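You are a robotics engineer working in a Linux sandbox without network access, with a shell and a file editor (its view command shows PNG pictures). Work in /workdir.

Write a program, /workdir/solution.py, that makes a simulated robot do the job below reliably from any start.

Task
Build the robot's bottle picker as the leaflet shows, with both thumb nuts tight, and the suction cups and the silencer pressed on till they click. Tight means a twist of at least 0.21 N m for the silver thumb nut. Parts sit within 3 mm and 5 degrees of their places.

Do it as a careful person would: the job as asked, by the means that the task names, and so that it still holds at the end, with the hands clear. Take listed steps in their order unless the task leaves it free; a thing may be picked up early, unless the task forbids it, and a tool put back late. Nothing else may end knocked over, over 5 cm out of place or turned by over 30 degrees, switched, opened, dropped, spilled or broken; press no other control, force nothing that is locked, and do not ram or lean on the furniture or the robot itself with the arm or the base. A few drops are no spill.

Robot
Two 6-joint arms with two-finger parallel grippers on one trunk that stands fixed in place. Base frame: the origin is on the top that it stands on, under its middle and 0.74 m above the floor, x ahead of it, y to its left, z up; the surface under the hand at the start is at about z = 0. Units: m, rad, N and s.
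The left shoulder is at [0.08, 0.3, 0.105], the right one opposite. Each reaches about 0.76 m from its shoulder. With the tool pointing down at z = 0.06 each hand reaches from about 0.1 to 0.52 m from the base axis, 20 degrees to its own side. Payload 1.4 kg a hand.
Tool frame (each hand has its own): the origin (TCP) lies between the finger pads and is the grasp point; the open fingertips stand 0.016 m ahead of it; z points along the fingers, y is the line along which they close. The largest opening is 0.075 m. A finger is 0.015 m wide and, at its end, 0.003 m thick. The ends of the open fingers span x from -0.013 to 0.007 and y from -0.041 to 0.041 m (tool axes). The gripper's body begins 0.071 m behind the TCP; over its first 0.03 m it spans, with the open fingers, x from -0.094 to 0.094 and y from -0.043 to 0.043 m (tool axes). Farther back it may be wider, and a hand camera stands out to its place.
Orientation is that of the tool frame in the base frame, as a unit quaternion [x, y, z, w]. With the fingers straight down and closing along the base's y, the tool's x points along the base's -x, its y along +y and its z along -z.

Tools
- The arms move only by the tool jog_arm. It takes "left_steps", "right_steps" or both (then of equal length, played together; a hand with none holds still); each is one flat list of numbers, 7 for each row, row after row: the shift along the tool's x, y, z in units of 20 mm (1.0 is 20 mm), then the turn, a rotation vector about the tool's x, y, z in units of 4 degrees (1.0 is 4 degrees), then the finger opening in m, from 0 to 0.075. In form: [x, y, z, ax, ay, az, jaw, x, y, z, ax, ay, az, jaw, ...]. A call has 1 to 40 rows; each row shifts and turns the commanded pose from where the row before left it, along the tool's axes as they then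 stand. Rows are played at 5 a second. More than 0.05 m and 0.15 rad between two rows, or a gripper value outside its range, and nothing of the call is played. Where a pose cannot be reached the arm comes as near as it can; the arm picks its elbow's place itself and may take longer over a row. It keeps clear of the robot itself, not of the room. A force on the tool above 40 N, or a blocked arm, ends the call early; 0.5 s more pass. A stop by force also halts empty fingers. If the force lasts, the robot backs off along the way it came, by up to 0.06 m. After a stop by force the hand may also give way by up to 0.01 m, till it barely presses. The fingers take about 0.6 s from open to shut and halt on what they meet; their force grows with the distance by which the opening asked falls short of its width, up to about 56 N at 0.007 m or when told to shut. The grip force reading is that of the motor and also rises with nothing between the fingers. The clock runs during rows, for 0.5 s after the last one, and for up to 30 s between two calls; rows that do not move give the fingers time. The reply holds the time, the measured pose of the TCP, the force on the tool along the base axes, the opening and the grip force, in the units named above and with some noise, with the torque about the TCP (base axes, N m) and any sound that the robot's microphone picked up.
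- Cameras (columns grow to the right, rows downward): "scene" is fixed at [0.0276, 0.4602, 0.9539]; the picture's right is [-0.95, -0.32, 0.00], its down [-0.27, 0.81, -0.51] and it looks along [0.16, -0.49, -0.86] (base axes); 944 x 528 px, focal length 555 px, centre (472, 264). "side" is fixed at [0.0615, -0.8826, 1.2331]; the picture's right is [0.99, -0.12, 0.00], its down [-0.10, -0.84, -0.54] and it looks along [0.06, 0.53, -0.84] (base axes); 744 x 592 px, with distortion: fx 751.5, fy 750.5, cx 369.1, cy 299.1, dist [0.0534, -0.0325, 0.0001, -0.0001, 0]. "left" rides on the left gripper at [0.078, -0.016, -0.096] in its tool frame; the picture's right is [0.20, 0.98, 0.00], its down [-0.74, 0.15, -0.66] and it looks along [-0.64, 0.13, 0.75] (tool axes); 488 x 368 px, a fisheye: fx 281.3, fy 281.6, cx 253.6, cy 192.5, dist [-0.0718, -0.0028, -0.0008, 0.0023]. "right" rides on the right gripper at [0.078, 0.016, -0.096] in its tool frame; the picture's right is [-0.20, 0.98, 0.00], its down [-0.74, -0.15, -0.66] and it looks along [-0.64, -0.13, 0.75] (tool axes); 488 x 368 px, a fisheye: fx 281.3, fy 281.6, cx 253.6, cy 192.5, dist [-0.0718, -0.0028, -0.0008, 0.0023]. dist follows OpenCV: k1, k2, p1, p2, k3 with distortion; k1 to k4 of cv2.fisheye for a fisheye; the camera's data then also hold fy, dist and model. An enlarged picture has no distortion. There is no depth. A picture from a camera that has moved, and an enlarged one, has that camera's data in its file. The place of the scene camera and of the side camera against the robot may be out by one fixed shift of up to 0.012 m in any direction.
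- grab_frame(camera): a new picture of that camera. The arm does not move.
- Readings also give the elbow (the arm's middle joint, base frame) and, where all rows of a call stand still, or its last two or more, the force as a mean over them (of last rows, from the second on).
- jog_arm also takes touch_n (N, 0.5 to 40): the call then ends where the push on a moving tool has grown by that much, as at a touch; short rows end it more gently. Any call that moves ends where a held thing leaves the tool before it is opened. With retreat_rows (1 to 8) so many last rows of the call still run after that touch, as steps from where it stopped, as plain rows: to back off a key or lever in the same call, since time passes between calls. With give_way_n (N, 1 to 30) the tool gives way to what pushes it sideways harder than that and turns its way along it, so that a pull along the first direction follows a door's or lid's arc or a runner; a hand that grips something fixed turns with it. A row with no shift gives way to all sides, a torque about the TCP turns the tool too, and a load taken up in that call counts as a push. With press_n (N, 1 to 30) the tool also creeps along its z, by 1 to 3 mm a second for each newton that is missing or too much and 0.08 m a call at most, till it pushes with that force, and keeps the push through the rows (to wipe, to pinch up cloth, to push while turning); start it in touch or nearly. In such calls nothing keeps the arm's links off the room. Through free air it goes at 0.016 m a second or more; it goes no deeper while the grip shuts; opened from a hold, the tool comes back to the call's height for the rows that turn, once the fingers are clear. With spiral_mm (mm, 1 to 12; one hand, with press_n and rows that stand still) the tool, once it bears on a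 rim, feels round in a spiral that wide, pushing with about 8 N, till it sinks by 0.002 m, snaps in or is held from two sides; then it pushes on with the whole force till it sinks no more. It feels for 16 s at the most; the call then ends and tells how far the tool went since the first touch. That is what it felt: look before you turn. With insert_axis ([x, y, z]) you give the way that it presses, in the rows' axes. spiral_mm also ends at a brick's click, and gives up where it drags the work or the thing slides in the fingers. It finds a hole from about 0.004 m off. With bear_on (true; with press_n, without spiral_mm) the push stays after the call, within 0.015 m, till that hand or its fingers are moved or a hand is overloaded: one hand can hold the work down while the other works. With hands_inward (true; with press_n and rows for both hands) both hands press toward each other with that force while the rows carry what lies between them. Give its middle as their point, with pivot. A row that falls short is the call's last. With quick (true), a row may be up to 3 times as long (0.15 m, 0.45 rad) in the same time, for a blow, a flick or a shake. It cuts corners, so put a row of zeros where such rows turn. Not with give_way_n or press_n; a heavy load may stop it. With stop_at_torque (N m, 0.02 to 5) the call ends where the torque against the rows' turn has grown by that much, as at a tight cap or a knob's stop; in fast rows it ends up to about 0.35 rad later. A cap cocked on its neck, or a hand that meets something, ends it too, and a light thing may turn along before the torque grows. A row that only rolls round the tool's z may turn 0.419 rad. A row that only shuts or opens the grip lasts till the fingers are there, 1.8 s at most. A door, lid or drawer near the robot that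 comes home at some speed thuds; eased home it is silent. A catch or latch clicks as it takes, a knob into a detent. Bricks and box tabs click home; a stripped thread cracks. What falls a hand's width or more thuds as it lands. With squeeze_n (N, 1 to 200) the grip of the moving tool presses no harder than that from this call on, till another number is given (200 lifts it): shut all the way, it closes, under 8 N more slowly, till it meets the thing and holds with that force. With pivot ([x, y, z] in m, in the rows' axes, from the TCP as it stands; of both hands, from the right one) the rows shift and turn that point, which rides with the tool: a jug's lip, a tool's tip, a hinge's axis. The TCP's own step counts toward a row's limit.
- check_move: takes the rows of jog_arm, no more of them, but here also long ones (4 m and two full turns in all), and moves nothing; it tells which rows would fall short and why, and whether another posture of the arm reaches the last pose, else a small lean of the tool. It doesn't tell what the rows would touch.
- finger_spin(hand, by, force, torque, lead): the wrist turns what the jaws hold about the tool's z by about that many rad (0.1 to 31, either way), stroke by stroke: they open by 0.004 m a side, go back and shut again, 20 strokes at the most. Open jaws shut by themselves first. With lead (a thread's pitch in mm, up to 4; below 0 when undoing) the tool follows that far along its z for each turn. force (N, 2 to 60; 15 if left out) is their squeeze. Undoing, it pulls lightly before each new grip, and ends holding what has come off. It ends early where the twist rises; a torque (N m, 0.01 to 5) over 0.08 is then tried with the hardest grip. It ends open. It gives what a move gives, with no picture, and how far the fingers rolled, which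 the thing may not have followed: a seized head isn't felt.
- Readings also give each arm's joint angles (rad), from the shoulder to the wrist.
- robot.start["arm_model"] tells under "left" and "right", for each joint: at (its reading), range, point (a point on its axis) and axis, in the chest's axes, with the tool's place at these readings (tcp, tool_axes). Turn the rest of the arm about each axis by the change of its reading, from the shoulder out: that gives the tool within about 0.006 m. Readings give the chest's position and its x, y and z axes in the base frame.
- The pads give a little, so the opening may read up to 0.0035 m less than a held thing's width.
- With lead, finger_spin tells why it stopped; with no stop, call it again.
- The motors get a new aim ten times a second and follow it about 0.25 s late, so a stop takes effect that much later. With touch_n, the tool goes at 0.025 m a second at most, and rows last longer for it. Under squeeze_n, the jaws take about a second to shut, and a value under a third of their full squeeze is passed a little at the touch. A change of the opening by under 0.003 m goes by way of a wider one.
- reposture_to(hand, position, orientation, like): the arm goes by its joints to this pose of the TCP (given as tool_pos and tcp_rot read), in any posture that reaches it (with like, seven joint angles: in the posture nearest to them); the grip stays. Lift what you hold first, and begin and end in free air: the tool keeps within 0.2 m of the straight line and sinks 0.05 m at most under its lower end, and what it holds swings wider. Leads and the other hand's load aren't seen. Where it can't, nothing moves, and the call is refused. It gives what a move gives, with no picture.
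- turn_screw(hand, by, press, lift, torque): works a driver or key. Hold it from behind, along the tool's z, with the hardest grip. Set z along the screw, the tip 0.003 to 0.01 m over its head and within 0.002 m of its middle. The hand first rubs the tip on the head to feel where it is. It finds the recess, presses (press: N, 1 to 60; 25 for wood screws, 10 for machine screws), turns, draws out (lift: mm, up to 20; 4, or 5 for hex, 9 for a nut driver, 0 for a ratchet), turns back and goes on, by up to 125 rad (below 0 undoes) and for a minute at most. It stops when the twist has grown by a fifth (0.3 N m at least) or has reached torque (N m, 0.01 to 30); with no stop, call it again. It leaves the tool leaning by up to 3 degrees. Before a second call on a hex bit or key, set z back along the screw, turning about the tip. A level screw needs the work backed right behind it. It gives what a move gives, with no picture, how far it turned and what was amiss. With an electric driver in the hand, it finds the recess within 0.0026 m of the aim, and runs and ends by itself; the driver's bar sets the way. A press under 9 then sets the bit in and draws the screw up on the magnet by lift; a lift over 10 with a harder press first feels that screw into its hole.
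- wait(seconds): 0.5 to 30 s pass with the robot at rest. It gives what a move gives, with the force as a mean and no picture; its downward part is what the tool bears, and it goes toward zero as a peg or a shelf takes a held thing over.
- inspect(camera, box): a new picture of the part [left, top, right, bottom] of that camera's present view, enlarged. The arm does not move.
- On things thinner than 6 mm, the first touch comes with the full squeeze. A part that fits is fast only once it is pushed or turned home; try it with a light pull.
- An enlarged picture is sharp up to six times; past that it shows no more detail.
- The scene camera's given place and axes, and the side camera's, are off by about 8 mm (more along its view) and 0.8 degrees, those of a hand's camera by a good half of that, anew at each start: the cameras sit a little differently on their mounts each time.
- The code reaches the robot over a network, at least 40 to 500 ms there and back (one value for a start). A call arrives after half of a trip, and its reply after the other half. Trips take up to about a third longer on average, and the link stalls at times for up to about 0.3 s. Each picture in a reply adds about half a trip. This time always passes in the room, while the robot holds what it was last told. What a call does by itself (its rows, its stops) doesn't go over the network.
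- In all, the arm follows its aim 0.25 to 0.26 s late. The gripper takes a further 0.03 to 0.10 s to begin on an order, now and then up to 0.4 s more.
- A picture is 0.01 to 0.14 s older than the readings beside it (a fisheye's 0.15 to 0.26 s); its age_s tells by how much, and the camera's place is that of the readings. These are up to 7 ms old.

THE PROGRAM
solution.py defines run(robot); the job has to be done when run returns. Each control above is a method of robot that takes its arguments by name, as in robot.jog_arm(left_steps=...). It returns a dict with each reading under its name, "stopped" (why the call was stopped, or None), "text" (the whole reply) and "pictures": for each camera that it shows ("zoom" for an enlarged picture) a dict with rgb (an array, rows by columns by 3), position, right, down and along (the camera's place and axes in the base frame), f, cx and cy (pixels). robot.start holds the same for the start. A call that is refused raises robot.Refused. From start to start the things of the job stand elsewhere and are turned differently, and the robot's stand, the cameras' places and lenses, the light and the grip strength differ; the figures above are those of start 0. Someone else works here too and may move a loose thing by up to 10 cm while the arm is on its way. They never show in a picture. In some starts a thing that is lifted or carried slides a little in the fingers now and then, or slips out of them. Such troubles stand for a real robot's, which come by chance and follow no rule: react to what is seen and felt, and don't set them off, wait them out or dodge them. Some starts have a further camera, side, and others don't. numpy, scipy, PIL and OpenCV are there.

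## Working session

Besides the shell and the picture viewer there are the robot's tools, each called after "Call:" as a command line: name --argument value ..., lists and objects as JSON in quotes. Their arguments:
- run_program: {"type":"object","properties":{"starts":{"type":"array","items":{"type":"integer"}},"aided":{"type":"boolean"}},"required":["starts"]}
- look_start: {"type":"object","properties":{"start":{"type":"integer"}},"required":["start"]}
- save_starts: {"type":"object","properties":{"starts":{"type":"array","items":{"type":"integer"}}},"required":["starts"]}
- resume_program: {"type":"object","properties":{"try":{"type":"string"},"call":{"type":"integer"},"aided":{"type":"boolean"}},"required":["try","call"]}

Start 0 reads:
t: 0.0
left_tool_pos: [0.3986, 0.2973, 0.1341]
left_tcp_rot: [-0.003, 1.0, -0.002, 0.002]
left_force: [0.0, -0.3, -0.3]
left_ft_torque: [0.0, -0.01, 0.01]
left_width: 0.075
left_grip_force: 0.0
left_joint angles: [0.005, 0.436, 0.0, 1.255, 1.447, 1.567, 0.01]
left_elbow: [0.1905, 0.2992, 0.3429]
right_tool_pos: [0.3984, -0.2975, 0.1312]
right_tcp_rot: [0.003, 1.0, 0.003, 0.002]
right_force: [-0.2, 0.0, 0.2]
right_ft_torque: [-0.02, -0.03, -0.03]
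right_width: 0.0749
right_grip_force: 0.1
right_joint angles: [0.003, 0.435, 0.0, 1.269, 1.435, 1.566, 0.01]
right_elbow: [0.1883, -0.3035, 0.3459]
chest position: [0.0001, 0.0, 0.1049]
chest axes: [[1.0, 0.0, 0.0], [0.0, 1.0, 0.0], [0.0, 0.0, 1.0]]
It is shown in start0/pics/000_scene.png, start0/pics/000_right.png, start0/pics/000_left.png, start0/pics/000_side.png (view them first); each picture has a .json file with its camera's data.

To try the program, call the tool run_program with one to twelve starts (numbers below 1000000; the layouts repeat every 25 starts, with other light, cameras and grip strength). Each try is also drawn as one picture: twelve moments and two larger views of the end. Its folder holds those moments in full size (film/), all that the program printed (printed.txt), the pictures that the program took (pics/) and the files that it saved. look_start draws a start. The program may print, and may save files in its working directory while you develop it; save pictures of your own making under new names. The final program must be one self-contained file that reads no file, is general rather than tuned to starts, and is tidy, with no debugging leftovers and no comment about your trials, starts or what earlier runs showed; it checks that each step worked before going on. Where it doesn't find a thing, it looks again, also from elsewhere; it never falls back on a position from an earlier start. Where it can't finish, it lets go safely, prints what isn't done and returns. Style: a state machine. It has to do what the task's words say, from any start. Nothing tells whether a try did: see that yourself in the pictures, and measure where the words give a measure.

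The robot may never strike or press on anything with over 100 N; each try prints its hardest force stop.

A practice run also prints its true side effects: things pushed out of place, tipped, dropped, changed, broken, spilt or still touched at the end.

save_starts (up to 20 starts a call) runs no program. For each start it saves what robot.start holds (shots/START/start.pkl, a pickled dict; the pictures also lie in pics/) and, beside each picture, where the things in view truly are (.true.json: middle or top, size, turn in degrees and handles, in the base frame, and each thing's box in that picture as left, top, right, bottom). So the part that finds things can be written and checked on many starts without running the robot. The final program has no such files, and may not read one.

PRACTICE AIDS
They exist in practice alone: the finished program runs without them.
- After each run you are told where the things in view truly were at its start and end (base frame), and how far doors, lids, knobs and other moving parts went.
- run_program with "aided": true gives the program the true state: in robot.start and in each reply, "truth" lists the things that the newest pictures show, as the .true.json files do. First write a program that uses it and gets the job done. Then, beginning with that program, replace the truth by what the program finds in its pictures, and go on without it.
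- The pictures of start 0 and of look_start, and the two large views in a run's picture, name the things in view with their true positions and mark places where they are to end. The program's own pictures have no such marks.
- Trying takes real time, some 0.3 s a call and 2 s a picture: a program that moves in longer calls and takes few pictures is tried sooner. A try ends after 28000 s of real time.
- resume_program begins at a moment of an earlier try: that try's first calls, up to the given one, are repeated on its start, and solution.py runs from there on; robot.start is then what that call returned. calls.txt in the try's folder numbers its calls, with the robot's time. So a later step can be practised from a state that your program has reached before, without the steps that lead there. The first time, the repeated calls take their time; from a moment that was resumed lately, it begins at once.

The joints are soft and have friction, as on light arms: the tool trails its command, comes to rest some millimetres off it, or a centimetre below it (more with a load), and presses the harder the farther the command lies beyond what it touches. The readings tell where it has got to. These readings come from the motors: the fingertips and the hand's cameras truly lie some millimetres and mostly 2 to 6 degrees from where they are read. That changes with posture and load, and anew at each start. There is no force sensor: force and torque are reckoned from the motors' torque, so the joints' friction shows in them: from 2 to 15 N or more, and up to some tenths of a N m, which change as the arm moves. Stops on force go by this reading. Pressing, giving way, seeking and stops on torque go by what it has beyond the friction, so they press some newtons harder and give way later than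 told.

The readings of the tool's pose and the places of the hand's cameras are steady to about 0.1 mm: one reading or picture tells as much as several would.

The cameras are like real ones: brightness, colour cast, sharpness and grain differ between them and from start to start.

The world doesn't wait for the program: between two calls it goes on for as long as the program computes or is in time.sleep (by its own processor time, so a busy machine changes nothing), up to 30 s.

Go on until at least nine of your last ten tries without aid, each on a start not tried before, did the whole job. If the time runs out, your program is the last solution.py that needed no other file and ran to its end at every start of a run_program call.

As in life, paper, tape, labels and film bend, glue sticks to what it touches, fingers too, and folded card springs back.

```bash
cd /workdir; ls -laR . | head -60; for f in start0/pics/*.json; do echo $f; cat $f; echo; done; nproc; free -g; python3 -V
```

```text
.:
total 16
drwxr-xr-x  4 agent agent 4096 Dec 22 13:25 .
drwxr-xr-x 22 root  root  4096 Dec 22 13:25 ..
drwxr-xr-x  2 agent agent 4096 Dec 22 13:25 pics
drwxr-xr-x  3 agent agent 4096 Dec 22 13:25 start0

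./pics:
total 8
drwxr-xr-x 2 agent agent 4096 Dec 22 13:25 .
drwxr-xr-x 4 agent agent 4096 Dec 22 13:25 ..

./start0:
total 12
drwxr-xr-x 3 agent agent 4096 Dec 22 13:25 .
drwxr-xr-x 4 agent agent 4096 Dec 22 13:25 ..
drwxr-xr-x 2 agent agent 4096 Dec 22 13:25 pics

./start0/pics:
total 1624
drwxr-xr-x 2 agent agent   4096 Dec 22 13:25 .
drwxr-xr-x 3 agent agent   4096 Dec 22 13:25 ..
-rw-r--r-- 1 agent agent    274 Jan  1  1970 000_left.json
-rw-r--r-- 1 agent agent 209662 Jan  1  1970 000_left.png
-rw-r--r-- 1 agent agent    278 Jan  1  1970 000_right.json
-rw-r--r-- 1 agent agent 226124 Jan  1  1970 000_right.png
-rw-r--r-- 1 agent agent    197 Jan  1  1970 000_scene.json
-rw-r--r-- 1 agent agent 659941 Jan  1  1970 000_scene.png
-rw-r--r-- 1 agent agent    277 Jan  1  1970 000_side.json
-rw-r--r-- 1 agent agent 529798 Jan  1  1970 000_side.png
start0/pics/000_left.json
{"position": [0.3202, 0.2807, 0.2297], "right": [-0.2083, 0.9781, -0.0048], "down": [0.736, 0.16, 0.6578], "along": [0.6442, 0.1335, -0.7532], "f": 281.3, "cx": 253.6, "cy": 192.5, "fy": 281.6, "dist": [-0.0718, -0.0028, -0.0008, 0.0023], "model": "fisheye", "age_s": 0.218}
start0/pics/000_right.json
{"position": [0.3205, -0.2825, 0.2269], "right": [0.2088, 0.9779, 0.0054], "down": [0.7366, -0.1609, 0.6569], "along": [0.6434, -0.1332, -0.7539], "f": 281.3, "cx": 253.6, "cy": 192.5, "fy": 281.6, "dist": [-0.0718, -0.0028, -0.0008, 0.0023], "model": "fisheye", "age_s": 0.214}
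start0/pics/000_scene.json
{"position": [0.0276, 0.4602, 0.9539], "right": [-0.9489, -0.3156, 0.0], "down": [-0.2708, 0.8144, -0.5132], "along": [0.162, -0.487, -0.8583], "f": 555.0, "cx": 472.0, "cy": 264.0, "age_s": 0.032}
start0/pics/000_side.json
{"position": [0.0615, -0.8826, 1.2331], "right": [0.9928, -0.1199, 0.0], "down": [-0.1012, -0.8373, -0.5373], "along": [0.0644, 0.5334, -0.8434], "f": 751.5, "cx": 369.1, "cy": 299.1, "fy": 750.5, "dist": [0.0534, -0.0325, 0.0001, -0.0001, 0], "model": "radial", "age_s": 0.04}
2
               total        used        free      shared  buff/cache   available
Mem:               3           0           3           0           0           3
Swap:              0           0           0
Python 3.13.15
```

View /workdir/start0/pics/000_scene.png

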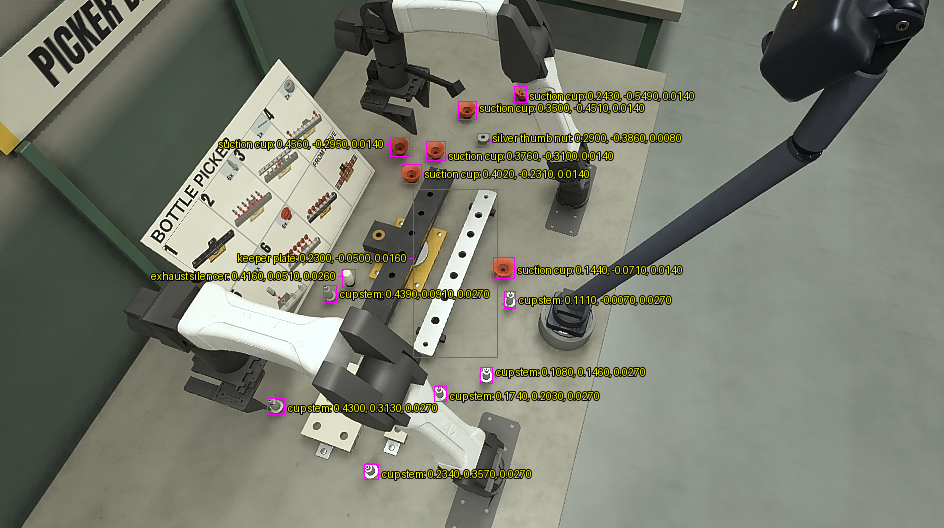

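View /workdir/start0/pics/000_right.png

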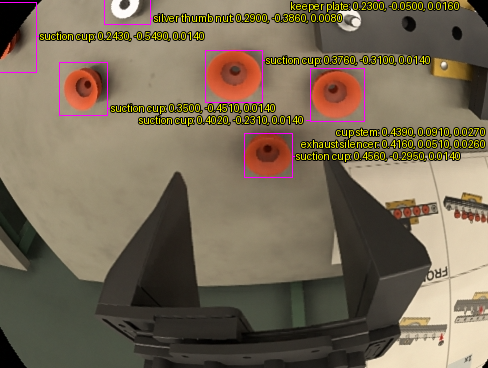

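View /workdir/start0/pics/000_left.png

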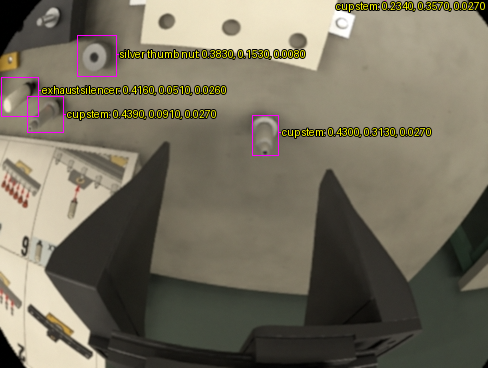

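View /workdir/start0/pics/000_side.png

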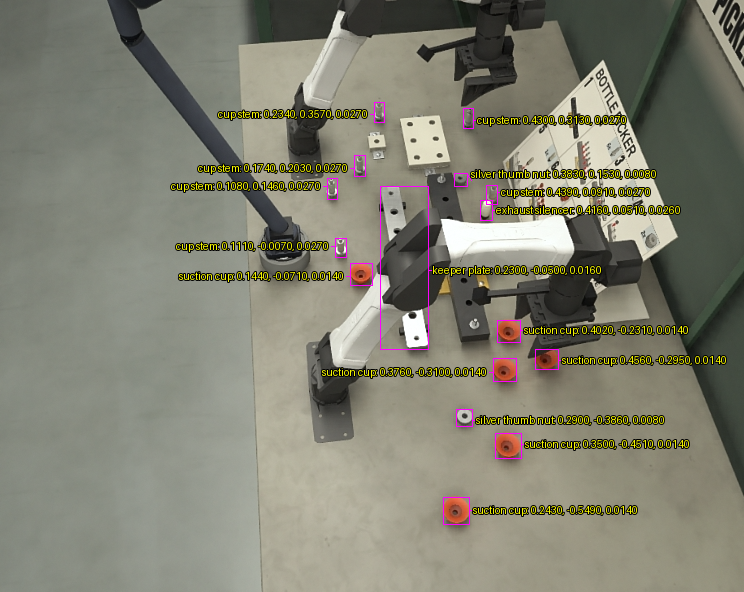

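Call:
save_starts --starts '[0,1,2,3,4,5,6,7,8,9,10,11]'

```text
shots/0: start.pkl, pics/000_scene.true.json, pics/000_right.true.json, pics/000_left.true.json, pics/000_side.true.json
shots/1: start.pkl, pics/000_scene.true.json, pics/000_right.true.json, pics/000_left.true.json, pics/000_side.true.json
shots/2: start.pkl, pics/000_scene.true.json, pics/000_right.true.json, pics/000_left.true.json, pics/000_side.true.json
shots/3: start.pkl, pics/000_scene.true.json, pics/000_right.true.json, pics/000_left.true.json, pics/000_side.true.json
shots/4: start.pkl, pics/000_scene.true.json, pics/000_right.true.json, pics/000_left.true.json, pics/000_side.true.json
shots/5: start.pkl, pics/000_scene.true.json, pics/000_right.true.json, pics/000_left.true.json, pics/000_side.true.json
shots/6: start.pkl, pics/000_scene.true.json, pics/000_right.true.json, pics/000_left.true.json, pics/000_side.true.json
shots/7: start.pkl, pics/000_scene.true.json, pics/000_right.true.json, pics/000_left.true.json, pics/000_side.true.json
shots/8: start.pkl, pics/000_scene.true.json, pics/000_right.true.json, pics/000_left.true.json, pics/000_side.true.json
shots/9: start.pkl, pics/000_scene.true.json, pics/000_right.true.json, pics/000_left.true.json, pics/000_side.true.json
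shots/10: start.pkl, pics/000_scene.true.json, pics/000_right.true.json, pics/000_left.true.json, pics/000_side.true.json
shots/11: start.pkl, pics/000_scene.true.json, pics/000_right.true.json, pics/000_left.true.json, pics/000_side.true.json
```

```bash
cd /workdir; cat > solution.py <<'EOF'
import numpy as np
def run(robot):
    s = robot.start
    for k,v in s.items():
        if k!='pictures': print(k, v)
    print([m for m in dir(robot) if not m.startswith('_')])
    r = robot.inspect(camera='scene', box=[130,50,390,320])
    print(r['text']); print({k:(v if k!='rgb' else v.shape) for k,v in r['pictures']['zoom'].items()})
    for b in ([140,170,290,300],[190,110,340,240],[240,60,380,190],[240,150,380,290],[350,160,520,370],[290,380,420,480]):
        robot.inspect(camera='scene', box=b)
    robot.inspect(camera='side', box=[340,90,520,240])
    robot.inspect(camera='side', box=[400,280,580,470])
EOF
```

```text
(no output)
```

Call:
run_program --starts '[0]' --aided true

```text
start 0: the program ran to its end; ended at 5 s after 9 calls; force stops 0; side effects: none; picture: runs/002_start0/film.png
truly, at the start (base frame, m): cup stem middle [0.174, 0.203, 0.027], turned -23.0 degrees; cup stem middle [0.439, 0.091, 0.027], turned 93.0 degrees; cup stem middle [0.108, 0.146, 0.027], turned 88.0 degrees; cup stem middle [0.111, -0.007, 0.027], turned 45.0 degrees; cup stem middle [0.43, 0.313, 0.027], turned 26.0 degrees; cup stem middle [0.234, 0.357, 0.027], turned -108.0 degrees; keeper plate middle [0.23, -0.05, 0.016], turned -90.0 degrees; suction cup middle [0.456, -0.295, 0.014], turned -176.0 degrees; suction cup middle [0.243, -0.549, 0.014], turned 97.0 degrees; suction cup middle [0.35, -0.451, 0.014], turned -30.0 degrees; suction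 cup middle [0.144, -0.071, 0.014], turned 141.0 degrees; suction cup middle [0.402, -0.231, 0.014], turned -88.0 degrees; suction cup middle [0.376, -0.31, 0.014], turned 66.0 degrees; silver thumb nut middle [0.383, 0.153, 0.008], turned -97.0 degrees; silver thumb nut middle [0.29, -0.386, 0.008], turned -110.0 degrees; exhaust silencer middle [0.416, 0.051, 0.026], turned 44.0 degrees
truly, at the end (base frame, m): cup stem middle [0.174, 0.203, 0.027], turned -23.0 degrees; cup stem middle [0.439, 0.091, 0.027], turned 93.0 degrees; cup stem middle [0.108, 0.146, 0.027], turned 88.0 degrees; cup stem middle [0.111, -0.007, 0.027], turned 45.0 degrees; cup stem middle [0.43, 0.313, 0.027], turned 26.0 degrees; cup stem middle [0.234, 0.357, 0.027], turned -108.0 degrees; keeper plate middle [0.23, -0.05, 0.016], turned -90.0 degrees; suction cup middle [0.456, -0.295, 0.014], turned -176.0 degrees; suction cup middle [0.243, -0.549, 0.014], turned 97.0 degrees; suction cup middle [0.35, -0.451, 0.014], turned -30.0 degrees; suction cup middle [0.144, -0.071, 0.014], turned 141.0 degrees; suction cup middle [0.402, -0.231, 0.014], turned -88.0 degrees; suction cup middle [0.376, -0.31, 0.014], turned 66.0 degrees; silver thumb nut middle [0.383, 0.153, 0.008], turned -97.0 degrees; silver thumb nut middle [0.29, -0.386, 0.008], turned -110.0 degrees; exhaust silencer middle [0.416, 0.051, 0.026], turned 44.0 degrees
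31, 0.014], 'size': [0.041, 0.039, 0.027], 'yaw': -88.0, 'tilt': 0, 'foot_top_z': [0.0, 0.027]}, {'name': 'suction cup', 'centre': [0.376, -0.31, 0.014], 'size': [0.041, 0.039, 0.027], 'yaw': 66.0, 'tilt': 0, 'foot_top_z': [0.0, 0.027]}, {'name': 'silver thumb nut', 'centre': [0.383, 0.153, 0.008], 'size': [0.028, 0.028, 0.016], 'yaw': -97.0, 'tilt': 0, 'foot_top_z': [0.0, 0.016]}, {'name': 'silver thumb nut', 'centre': [0.29, -0.386, 0.008], 'size': [0.028, 0.028, 0.016], 'yaw': -110.0, 'tilt': 0, 'foot_top_z': [0.0, 0.016]}, {'name': 'exhaust silencer', 'centre': [0.416, 0.051, 0.026], 'size': [0.018, 0.018, 0.051], 'yaw': 44.0, 'tilt': 0, 'foot_top_z': [0.0, 0.051]}]
arm_model {'left': {'at': [0.00471, 0.43581, 0.0, 1.25507, 1.44705, 1.56661, 0.0096], 'range': [[-2.58309, 3.01942], [-1.53589, 2.05949], [0.0, 0.0], [0.03491, 3.05433], [-1.53589, 1.53589], [0.03491, 3.10669], [-2.05949, 2.05949]], 'point': [[0.06, 0.3, -0.0409], [0.08, 0.2999, 0.0], [0.08, 0.2999, 0.0], [0.1914, 0.2994, 0.2394], [0.4419, 0.2982, 0.2696], [0.4816, 0.298, 0.1957], [0.4422, 0.2981, 0.1603]], 'axis': [[0.0, 0.0, -1.0], [0.0046, 1.0, 0.0], [0.0, 0.0, 0.0], [0.0046, 1.0, 0.0], [0.0046, 1.0, 0.0], [1.0, -0.0046, 0.0036], [-0.0036, 0.0042, 1.0]], 'slides': [False, False, False, False, False, False, False], 'tcp': [0.3987, 0.2973, 0.0291], 'tool_axes': [[-1.0, -0.005, -0.0036], [-0.005, 1.0, -0.0042], [0.0036, -0.0042, -1.0]]}, 'right': {'at': [0.00349, 0.43406, 0.0, 1.26955, 1.43518, 1.56556, 0.01012], 'range': [[-2.58309, 3.01942], [-1.53589, 2.05949], [0.0, 0.0], [0.03491, 3.05433], [-1.53589, 1.53589], [0.03491, 3.10669], [-2.05949, 2.05949]], 'point': [[0.06, -0.3, -0.0409], [0.08, -0.2999, 0.0], [0.08, -0.2999, 0.0], [0.191, -0.2995, 0.2395], [0.4418, -0.2986, 0.2665], [0.4815, -0.2985, 0.1927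], [0.4421, -0.2985, 0.1572]], 'axis': [[0.0, 0.0, 1.0], [-0.0035, 1.0, 0.0], [0.0, 0.0, 0.0], [-0.0035, 1.0, 0.0], [-0.0035, 1.0, 0.0], [-1.0, -0.0035, -0.0027], [0.0027, 0.0053, -1.0]], 'slides': [False, False, False, False, False, False, False], 'tcp': [0.3985, -0.2975, 0.0261], 'tool_axes': [[-1.0, 0.0066, -0.0026], [0.0066, 1.0, 0.0053], [0.0027, 0.0053, -1.0]]}}
['Refused', 'start']
1.96 times; it has an f, cx and cy of its own
{'position': array([0.0276, 0.4602, 0.9539]), 'right': array([-0.9489, -0.3156,  0.    ]), 'down': array([-0.2708,  0.8144, -0.5132]), 'along': array([ 0.162 , -0.487 , -0.8583]), 'f': 1085.3, 'cx': 886.6, 'cy': 418.5, 'age_s': 0.024, 'rgb': (528, 944, 3)}
```

```bash
cd /workdir; ls -R runs | head -60; cat runs/002_start0/printed.txt | cut -c1-6000; cat runs/002_start0/calls.txt; cat shots/0/pics/000_scene.true.json
```

```text
runs:
002_start0

runs/002_start0:
calls.txt
film
film.png
pics
printed.txt
solution.py

runs/002_start0/film:
00_0s.png
01_0s.png
02_0s.png
03_0s.png
04_0s.png
05_0s.png
06_5s.png
07_5s.png
08_5s.png
09_5s.png
10_5s.png
11_5s.png

runs/002_start0/pics:
000_left.json
000_left.png
000_right.json
000_right.png
000_scene.json
000_scene.png
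000_side.json
000_side.png
001_zoom.json
001_zoom.png
002_zoom.json
002_zoom.png
003_zoom.json
003_zoom.png
004_zoom.json
004_zoom.png
005_zoom.json
005_zoom.png
006_zoom.json
006_zoom.png
007_zoom.json
007_zoom.png
008_zoom.json
008_zoom.png
009_zoom.json
009_zoom.png
stopped None
text t: 0.0
left_tool_pos: [0.3986, 0.2973, 0.1341]
left_tcp_rot: [-0.003, 1.0, -0.002, 0.002]
left_force: [0.0, -0.3, -0.3]
left_ft_torque: [0.0, -0.01, 0.01]
left_width: 0.075
left_grip_force: 0.0
left_joint angles: [0.005, 0.436, 0.0, 1.255, 1.447, 1.567, 0.01]
left_elbow: [0.1905, 0.2992, 0.3429]
right_tool_pos: [0.3984, -0.2975, 0.1312]
right_tcp_rot: [0.003, 1.0, 0.003, 0.002]
right_force: [-0.2, 0.0, 0.2]
right_ft_torque: [-0.02, -0.03, -0.03]
right_width: 0.0749
right_grip_force: 0.1
right_joint angles: [0.003, 0.435, 0.0, 1.269, 1.435, 1.566, 0.01]
right_elbow: [0.1883, -0.3035, 0.3459]
chest position: [0.0001, 0.0, 0.1049]
chest axes: [[1.0, 0.0, 0.0], [0.0, 1.0, 0.0], [0.0, 0.0, 1.0]]
t 0.0
left_tool_pos [0.3986, 0.2973, 0.1341]
left_tcp_rot [-0.003, 1.0, -0.002, 0.002]
left_force [0.0, -0.3, -0.3]
left_ft_torque [0.0, -0.01, 0.01]
left_width 0.075
left_grip_force 0.0
left_joint angles [0.005, 0.436, 0.0, 1.255, 1.447, 1.567, 0.01]
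left_elbow [0.1905, 0.2992, 0.3429]
right_tool_pos [0.3984, -0.2975, 0.1312]
right_tcp_rot [0.003, 1.0, 0.003, 0.002]
right_force [-0.2, 0.0, 0.2]
right_ft_torque [-0.02, -0.03, -0.03]
right_width 0.0749
right_grip_force 0.1
right_joint angles [0.003, 0.435, 0.0, 1.269, 1.435, 1.566, 0.01]
right_elbow [0.1883, -0.3035, 0.3459]
chest position [0.0001, 0.0, 0.1049]
chest axes [[1.0, 0.0, 0.0], [0.0, 1.0, 0.0], [0.0, 0.0, 1.0]]
truth [{'name': 'cup stem', 'centre': [0.174, 0.203, 0.027], 'size': [0.022, 0.022, 0.054], 'yaw': -23.0, 'tilt': 0, 'foot_top_z': [0.0, 0.055]}, {'name': 'cup stem', 'centre': [0.439, 0.091, 0.027], 'size': [0.022, 0.022, 0.054], 'yaw': 93.0, 'tilt': 0, 'foot_top_z': [0.0, 0.055]}, {'name': 'cup stem', 'centre': [0.108, 0.146, 0.027], 'size': [0.022, 0.022, 0.054], 'yaw': 88.0, 'tilt': 0, 'foot_top_z': [0.0, 0.055]}, {'name': 'cup stem', 'centre': [0.111, -0.007, 0.027], 'size': [0.022, 0.022, 0.054], 'yaw': 45.0, 'tilt': 0, 'foot_top_z': [0.0, 0.055]}, {'name': 'cup stem', 'centre': [0.43, 0.313, 0.027], 'size': [0.022, 0.022, 0.054], 'yaw': 26.0, 'tilt': 0, 'foot_top_z': [0.0, 0.055]}, {'name': 'cup stem', 'centre': [0.234, 0.357, 0.027], 'size': [0.022, 0.022, 0.054], 'yaw': -108.0, 'tilt': 0, 'foot_top_z': [0.0, 0.055]}, {'name': 'keeper plate', 'centre': [0.23, -0.05, 0.016], 'size': [0.386, 0.04, 0.008], 'yaw': -90.0, 'tilt': 0, 'foot_top_z': [0.012, 0.02]}, {'name': 'suction cup', 'centre': [0.456, -0.295, 0.014], 'size': [0.041, 0.039, 0.027], 'yaw': -176.0, 'tilt': 0, 'foot_top_z': [0.0, 0.027]}, {'name': 'suction cup', 'centre': [0.243, -0.549, 0.014], 'size': [0.041, 0.039, 0.027], 'yaw': 97.0, 'tilt': 0, 'foot_top_z': [0.0, 0.027]}, {'name': 'suction cup', 'centre': [0.35, -0.451, 0.014], 'size': [0.041, 0.039, 0.027], 'yaw': -30.0, 'tilt':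 0, 'foot_top_z': [0.0, 0.027]}, {'name': 'suction cup', 'centre': [0.144, -0.071, 0.014], 'size': [0.041, 0.039, 0.027], 'yaw': 141.0, 'tilt': 0, 'foot_top_z': [0.0, 0.027]}, {'name': 'suction cup', 'centre': [0.402, -0.231, 0.014], 'size': [0.041, 0.039, 0.027], 'yaw': -88.0, 'tilt': 0, 'foot_top_z': [0.0, 0.027]}, {'name': 'suction cup', 'centre': [0.376, -0.31, 0.014], 'size': [0.041, 0.039, 0.027], 'yaw': 66.0, 'tilt': 0, 'foot_top_z': [0.0, 0.027]}, {'name': 'silver thumb nut', 'centre': [0.383, 0.153, 0.008], 'size': [0.028, 0.028, 0.016], 'yaw': -97.0, 'tilt': 0, 'foot_top_z': [0.0, 0.016]}, {'name': 'silver thumb nut', 'centre': [0.29, -0.386, 0.008], 'size': [0.028, 0.028, 0.016], 'yaw': -110.0, 'tilt': 0, 'foot_top_z': [0.0, 0.016]}, {'name': 'exhaust silencer', 'centre': [0.416, 0.051, 0.026], 'size': [0.018, 0.018, 0.051], 'yaw': 44.0, 'tilt': 0, 'foot_top_z': [0.0, 0.051]}]
arm_model {'left': {'at': [0.00471, 0.43581, 0.0, 1.25507, 1.44705, 1.56661, 0.0096], 'range': [[-2.58309, 3.01942], [-1.53589, 2.05949], [0.0, 0.0], [0.03491, 3.05433], [-1.53589, 1.53589], [0.03491, 3.10669], [-2.05949, 2.05949]], 'point': [[0.06, 0.3, -0.0409], [0.08, 0.2999, 0.0], [0.08, 0.2999, 0.0], [0.1914, 0.2994, 0.2394], [0.4419, 0.2982, 0.2696], [0.4816, 0.298, 0.1957], [0.4422, 0.2981, 0.1603]], 'axis': [[0.0, 0.0, -1.0], [0.0046, 1.0, 0.0], [0.0, 0.0, 0.0], [0.0046, 1.0, 0.0], [0.0046, 1.0, 0.0], [1.0, -0.0046, 0.0036], [-0.0036, 0.0042, 1.0]], 'slides': [False, False, False, False, False, False, False], 'tcp': [0.3987, 0.2973, 0.0291], 'tool_axes': [[-1.0, -0.005, -0.0036], [-0.005, 1.0, -0.0042], [0.0036, -0.0042, -1.0]]}, 'right': {'at': [0.00349, 0.43406, 0.0, 1.26955, 1.43518, 1.56556, 0.01012], 'range': [[-2.58309, 3.01942], [-1.53589, 2.05949], [0.0, 0.0], [0.03491, 3.05433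], [-1.53589, 1.53589], [0.03491, 3.10669], [-2.05949, 2.05949]], 'point': [[0.06, -0.3, -0.0409], [0.08, -0.2999, 0.0], [0.08, -0.2999, 0.0], [0.191, -0.2995, 0.2395], [0.4418, -0.2986, 0.2665], [0.4815, -0.2985, 0.1927], [0.4421, -0.2985, 0.1572]], 'axis': [[0.0, 0.0, 1.0], [-0.0035, 1.0, 0.0], [0.0, 0.0, 0.0], [-0.0035, 1.0, 0.0], [-0.0035, 1.0, 0.0], [-1.0, -0.0035, -0.0027], [0.0027, 0.0053, -1.0]], 'slides': [False, False, False, False, False, False, False], 'tcp': [0.3985, -0.2975, 0.0261], 'tool_axes': [[-1.0, 0.0066, -0.0026], [0.0066, 1.0, 0.0053], [0.0027, 0.0053, -1.0]]}}
['Refused', 'start']
1.96 times; it has an f, cx and cy of its own
{'position': array([0.0276, 0.4602, 0.9539]), 'right': array([-0.9489, -0.3156,  0.    ]), 'down': array([-0.2708,  0.8144, -0.5132]), 'along': array([ 0.162 , -0.487 , -0.8583]), 'f': 1085.3, 'cx': 886.6, 'cy': 418.5, 'age_s': 0.024, 'rgb': (528, 944, 3)}
1 0.3 s inspect
2 0.8 s inspect
3 1.5 s inspect
4 2.0 s inspect
5 2.6 s inspect
6 3.2 s inspect
7 3.7 s inspect
8 4.4 s inspect
9 5.0 s inspect
{"time_s": 0.0, "things": [{"name": "cup stem", "centre": [0.174, 0.203, 0.027], "size": [0.022, 0.022, 0.054], "yaw": -23.0, "tilt": 0, "foot_top_z": [0.0, 0.055], "box": [434, 386, 446, 401]}, {"name": "cup stem", "centre": [0.439, 0.091, 0.027], "size": [0.022, 0.022, 0.054], "yaw": 93.0, "tilt": 0, "foot_top_z": [0.0, 0.055], "box": [323, 285, 336, 302]}, {"name": "cup stem", "centre": [0.108, 0.146, 0.027], "size": [0.022, 0.022, 0.054], "yaw": 88.0, "tilt": 0, "foot_top_z": [0.0, 0.055], "box": [480, 367, 492, 383]}, {"name": "cup stem", "centre": [0.111, -0.007, 0.027], "size": [0.022, 0.022, 0.054], "yaw": 45.0, "tilt": 0, "foot_top_z": [0.0, 0.055], "box": [504, 291, 515, 308]}, {"name": "cup stem", "centre": [0.43, 0.313,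 0.027], "size": [0.022, 0.022, 0.054], "yaw": 26.0, "tilt": 0, "foot_top_z": [0.0, 0.055], "box": [267, 398, 284, 414]}, {"name": "cup stem", "centre": [0.234, 0.357, 0.027], "size": [0.022, 0.022, 0.054], "yaw": -108.0, "tilt": 0, "foot_top_z": [0.0, 0.055], "box": [364, 464, 378, 479]}, {"name": "keeper plate", "centre": [0.23, -0.05, 0.016], "size": [0.386, 0.04, 0.008], "yaw": -90.0, "tilt": 0, "foot_top_z": [0.012, 0.02], "box": [413, 189, 497, 357]}, {"name": "suction cup", "centre": [0.456, -0.295, 0.014], "size": [0.041, 0.039, 0.027], "yaw": -176.0, "tilt": 0, "foot_top_z": [0.0, 0.027], "box": [390, 137, 409, 156]}, {"name": "suction cup", "centre": [0.243, -0.549, 0.014], "size": [0.041, 0.039, 0.027], "yaw": 97.0, "tilt": 0, "foot_top_z": [0.0, 0.027], "box": [514, 86, 526, 102]}, {"name": "suction cup", "centre": [0.35, -0.451, 0.014], "size": [0.041, 0.039, 0.027], "yaw": -30.0, "tilt": 0, "foot_top_z": [0.0, 0.027], "box": [458, 101, 476, 119]}, {"name": "suction cup", "centre": [0.144, -0.071, 0.014], "size": [0.041, 0.039, 0.027], "yaw": 141.0, "tilt": 0, "foot_top_z": [0.0, 0.027], "box": [493, 257, 514, 278]}, {"name": "suction cup", "centre": [0.402, -0.231, 0.014], "size": [0.041, 0.039, 0.027], "yaw": -88.0, "tilt": 0, "foot_top_z": [0.0, 0.027], "box": [401, 164, 421, 183]}, {"name": "suction cup", "centre": [0.376, -0.31, 0.014], "size": [0.041, 0.039, 0.027], "yaw": 66.0, "tilt": 0, "foot_top_z": [0.0, 0.027], "box": [426, 141, 445, 160]}, {"name": "silver thumb nut", "centre": [0.383, 0.153, 0.008], "size": [0.028, 0.028, 0.016], "yaw": -97.0, "tilt": 0, "foot_top_z": [0.0, 0.016]}, {"name": "silver thumb nut", "centre": [0.29, -0.386, 0.008], "size": [0.028, 0.028, 0.016], "yaw": -110.0, "tilt": 0, "foot_top_z": [0.0, 0.016], "box": [477, 133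, 489, 145]}, {"name": "exhaust silencer", "centre": [0.416, 0.051, 0.026], "size": [0.018, 0.018, 0.051], "yaw": 44.0, "tilt": 0, "foot_top_z": [0.0, 0.051], "box": [342, 269, 355, 287]}]}
```

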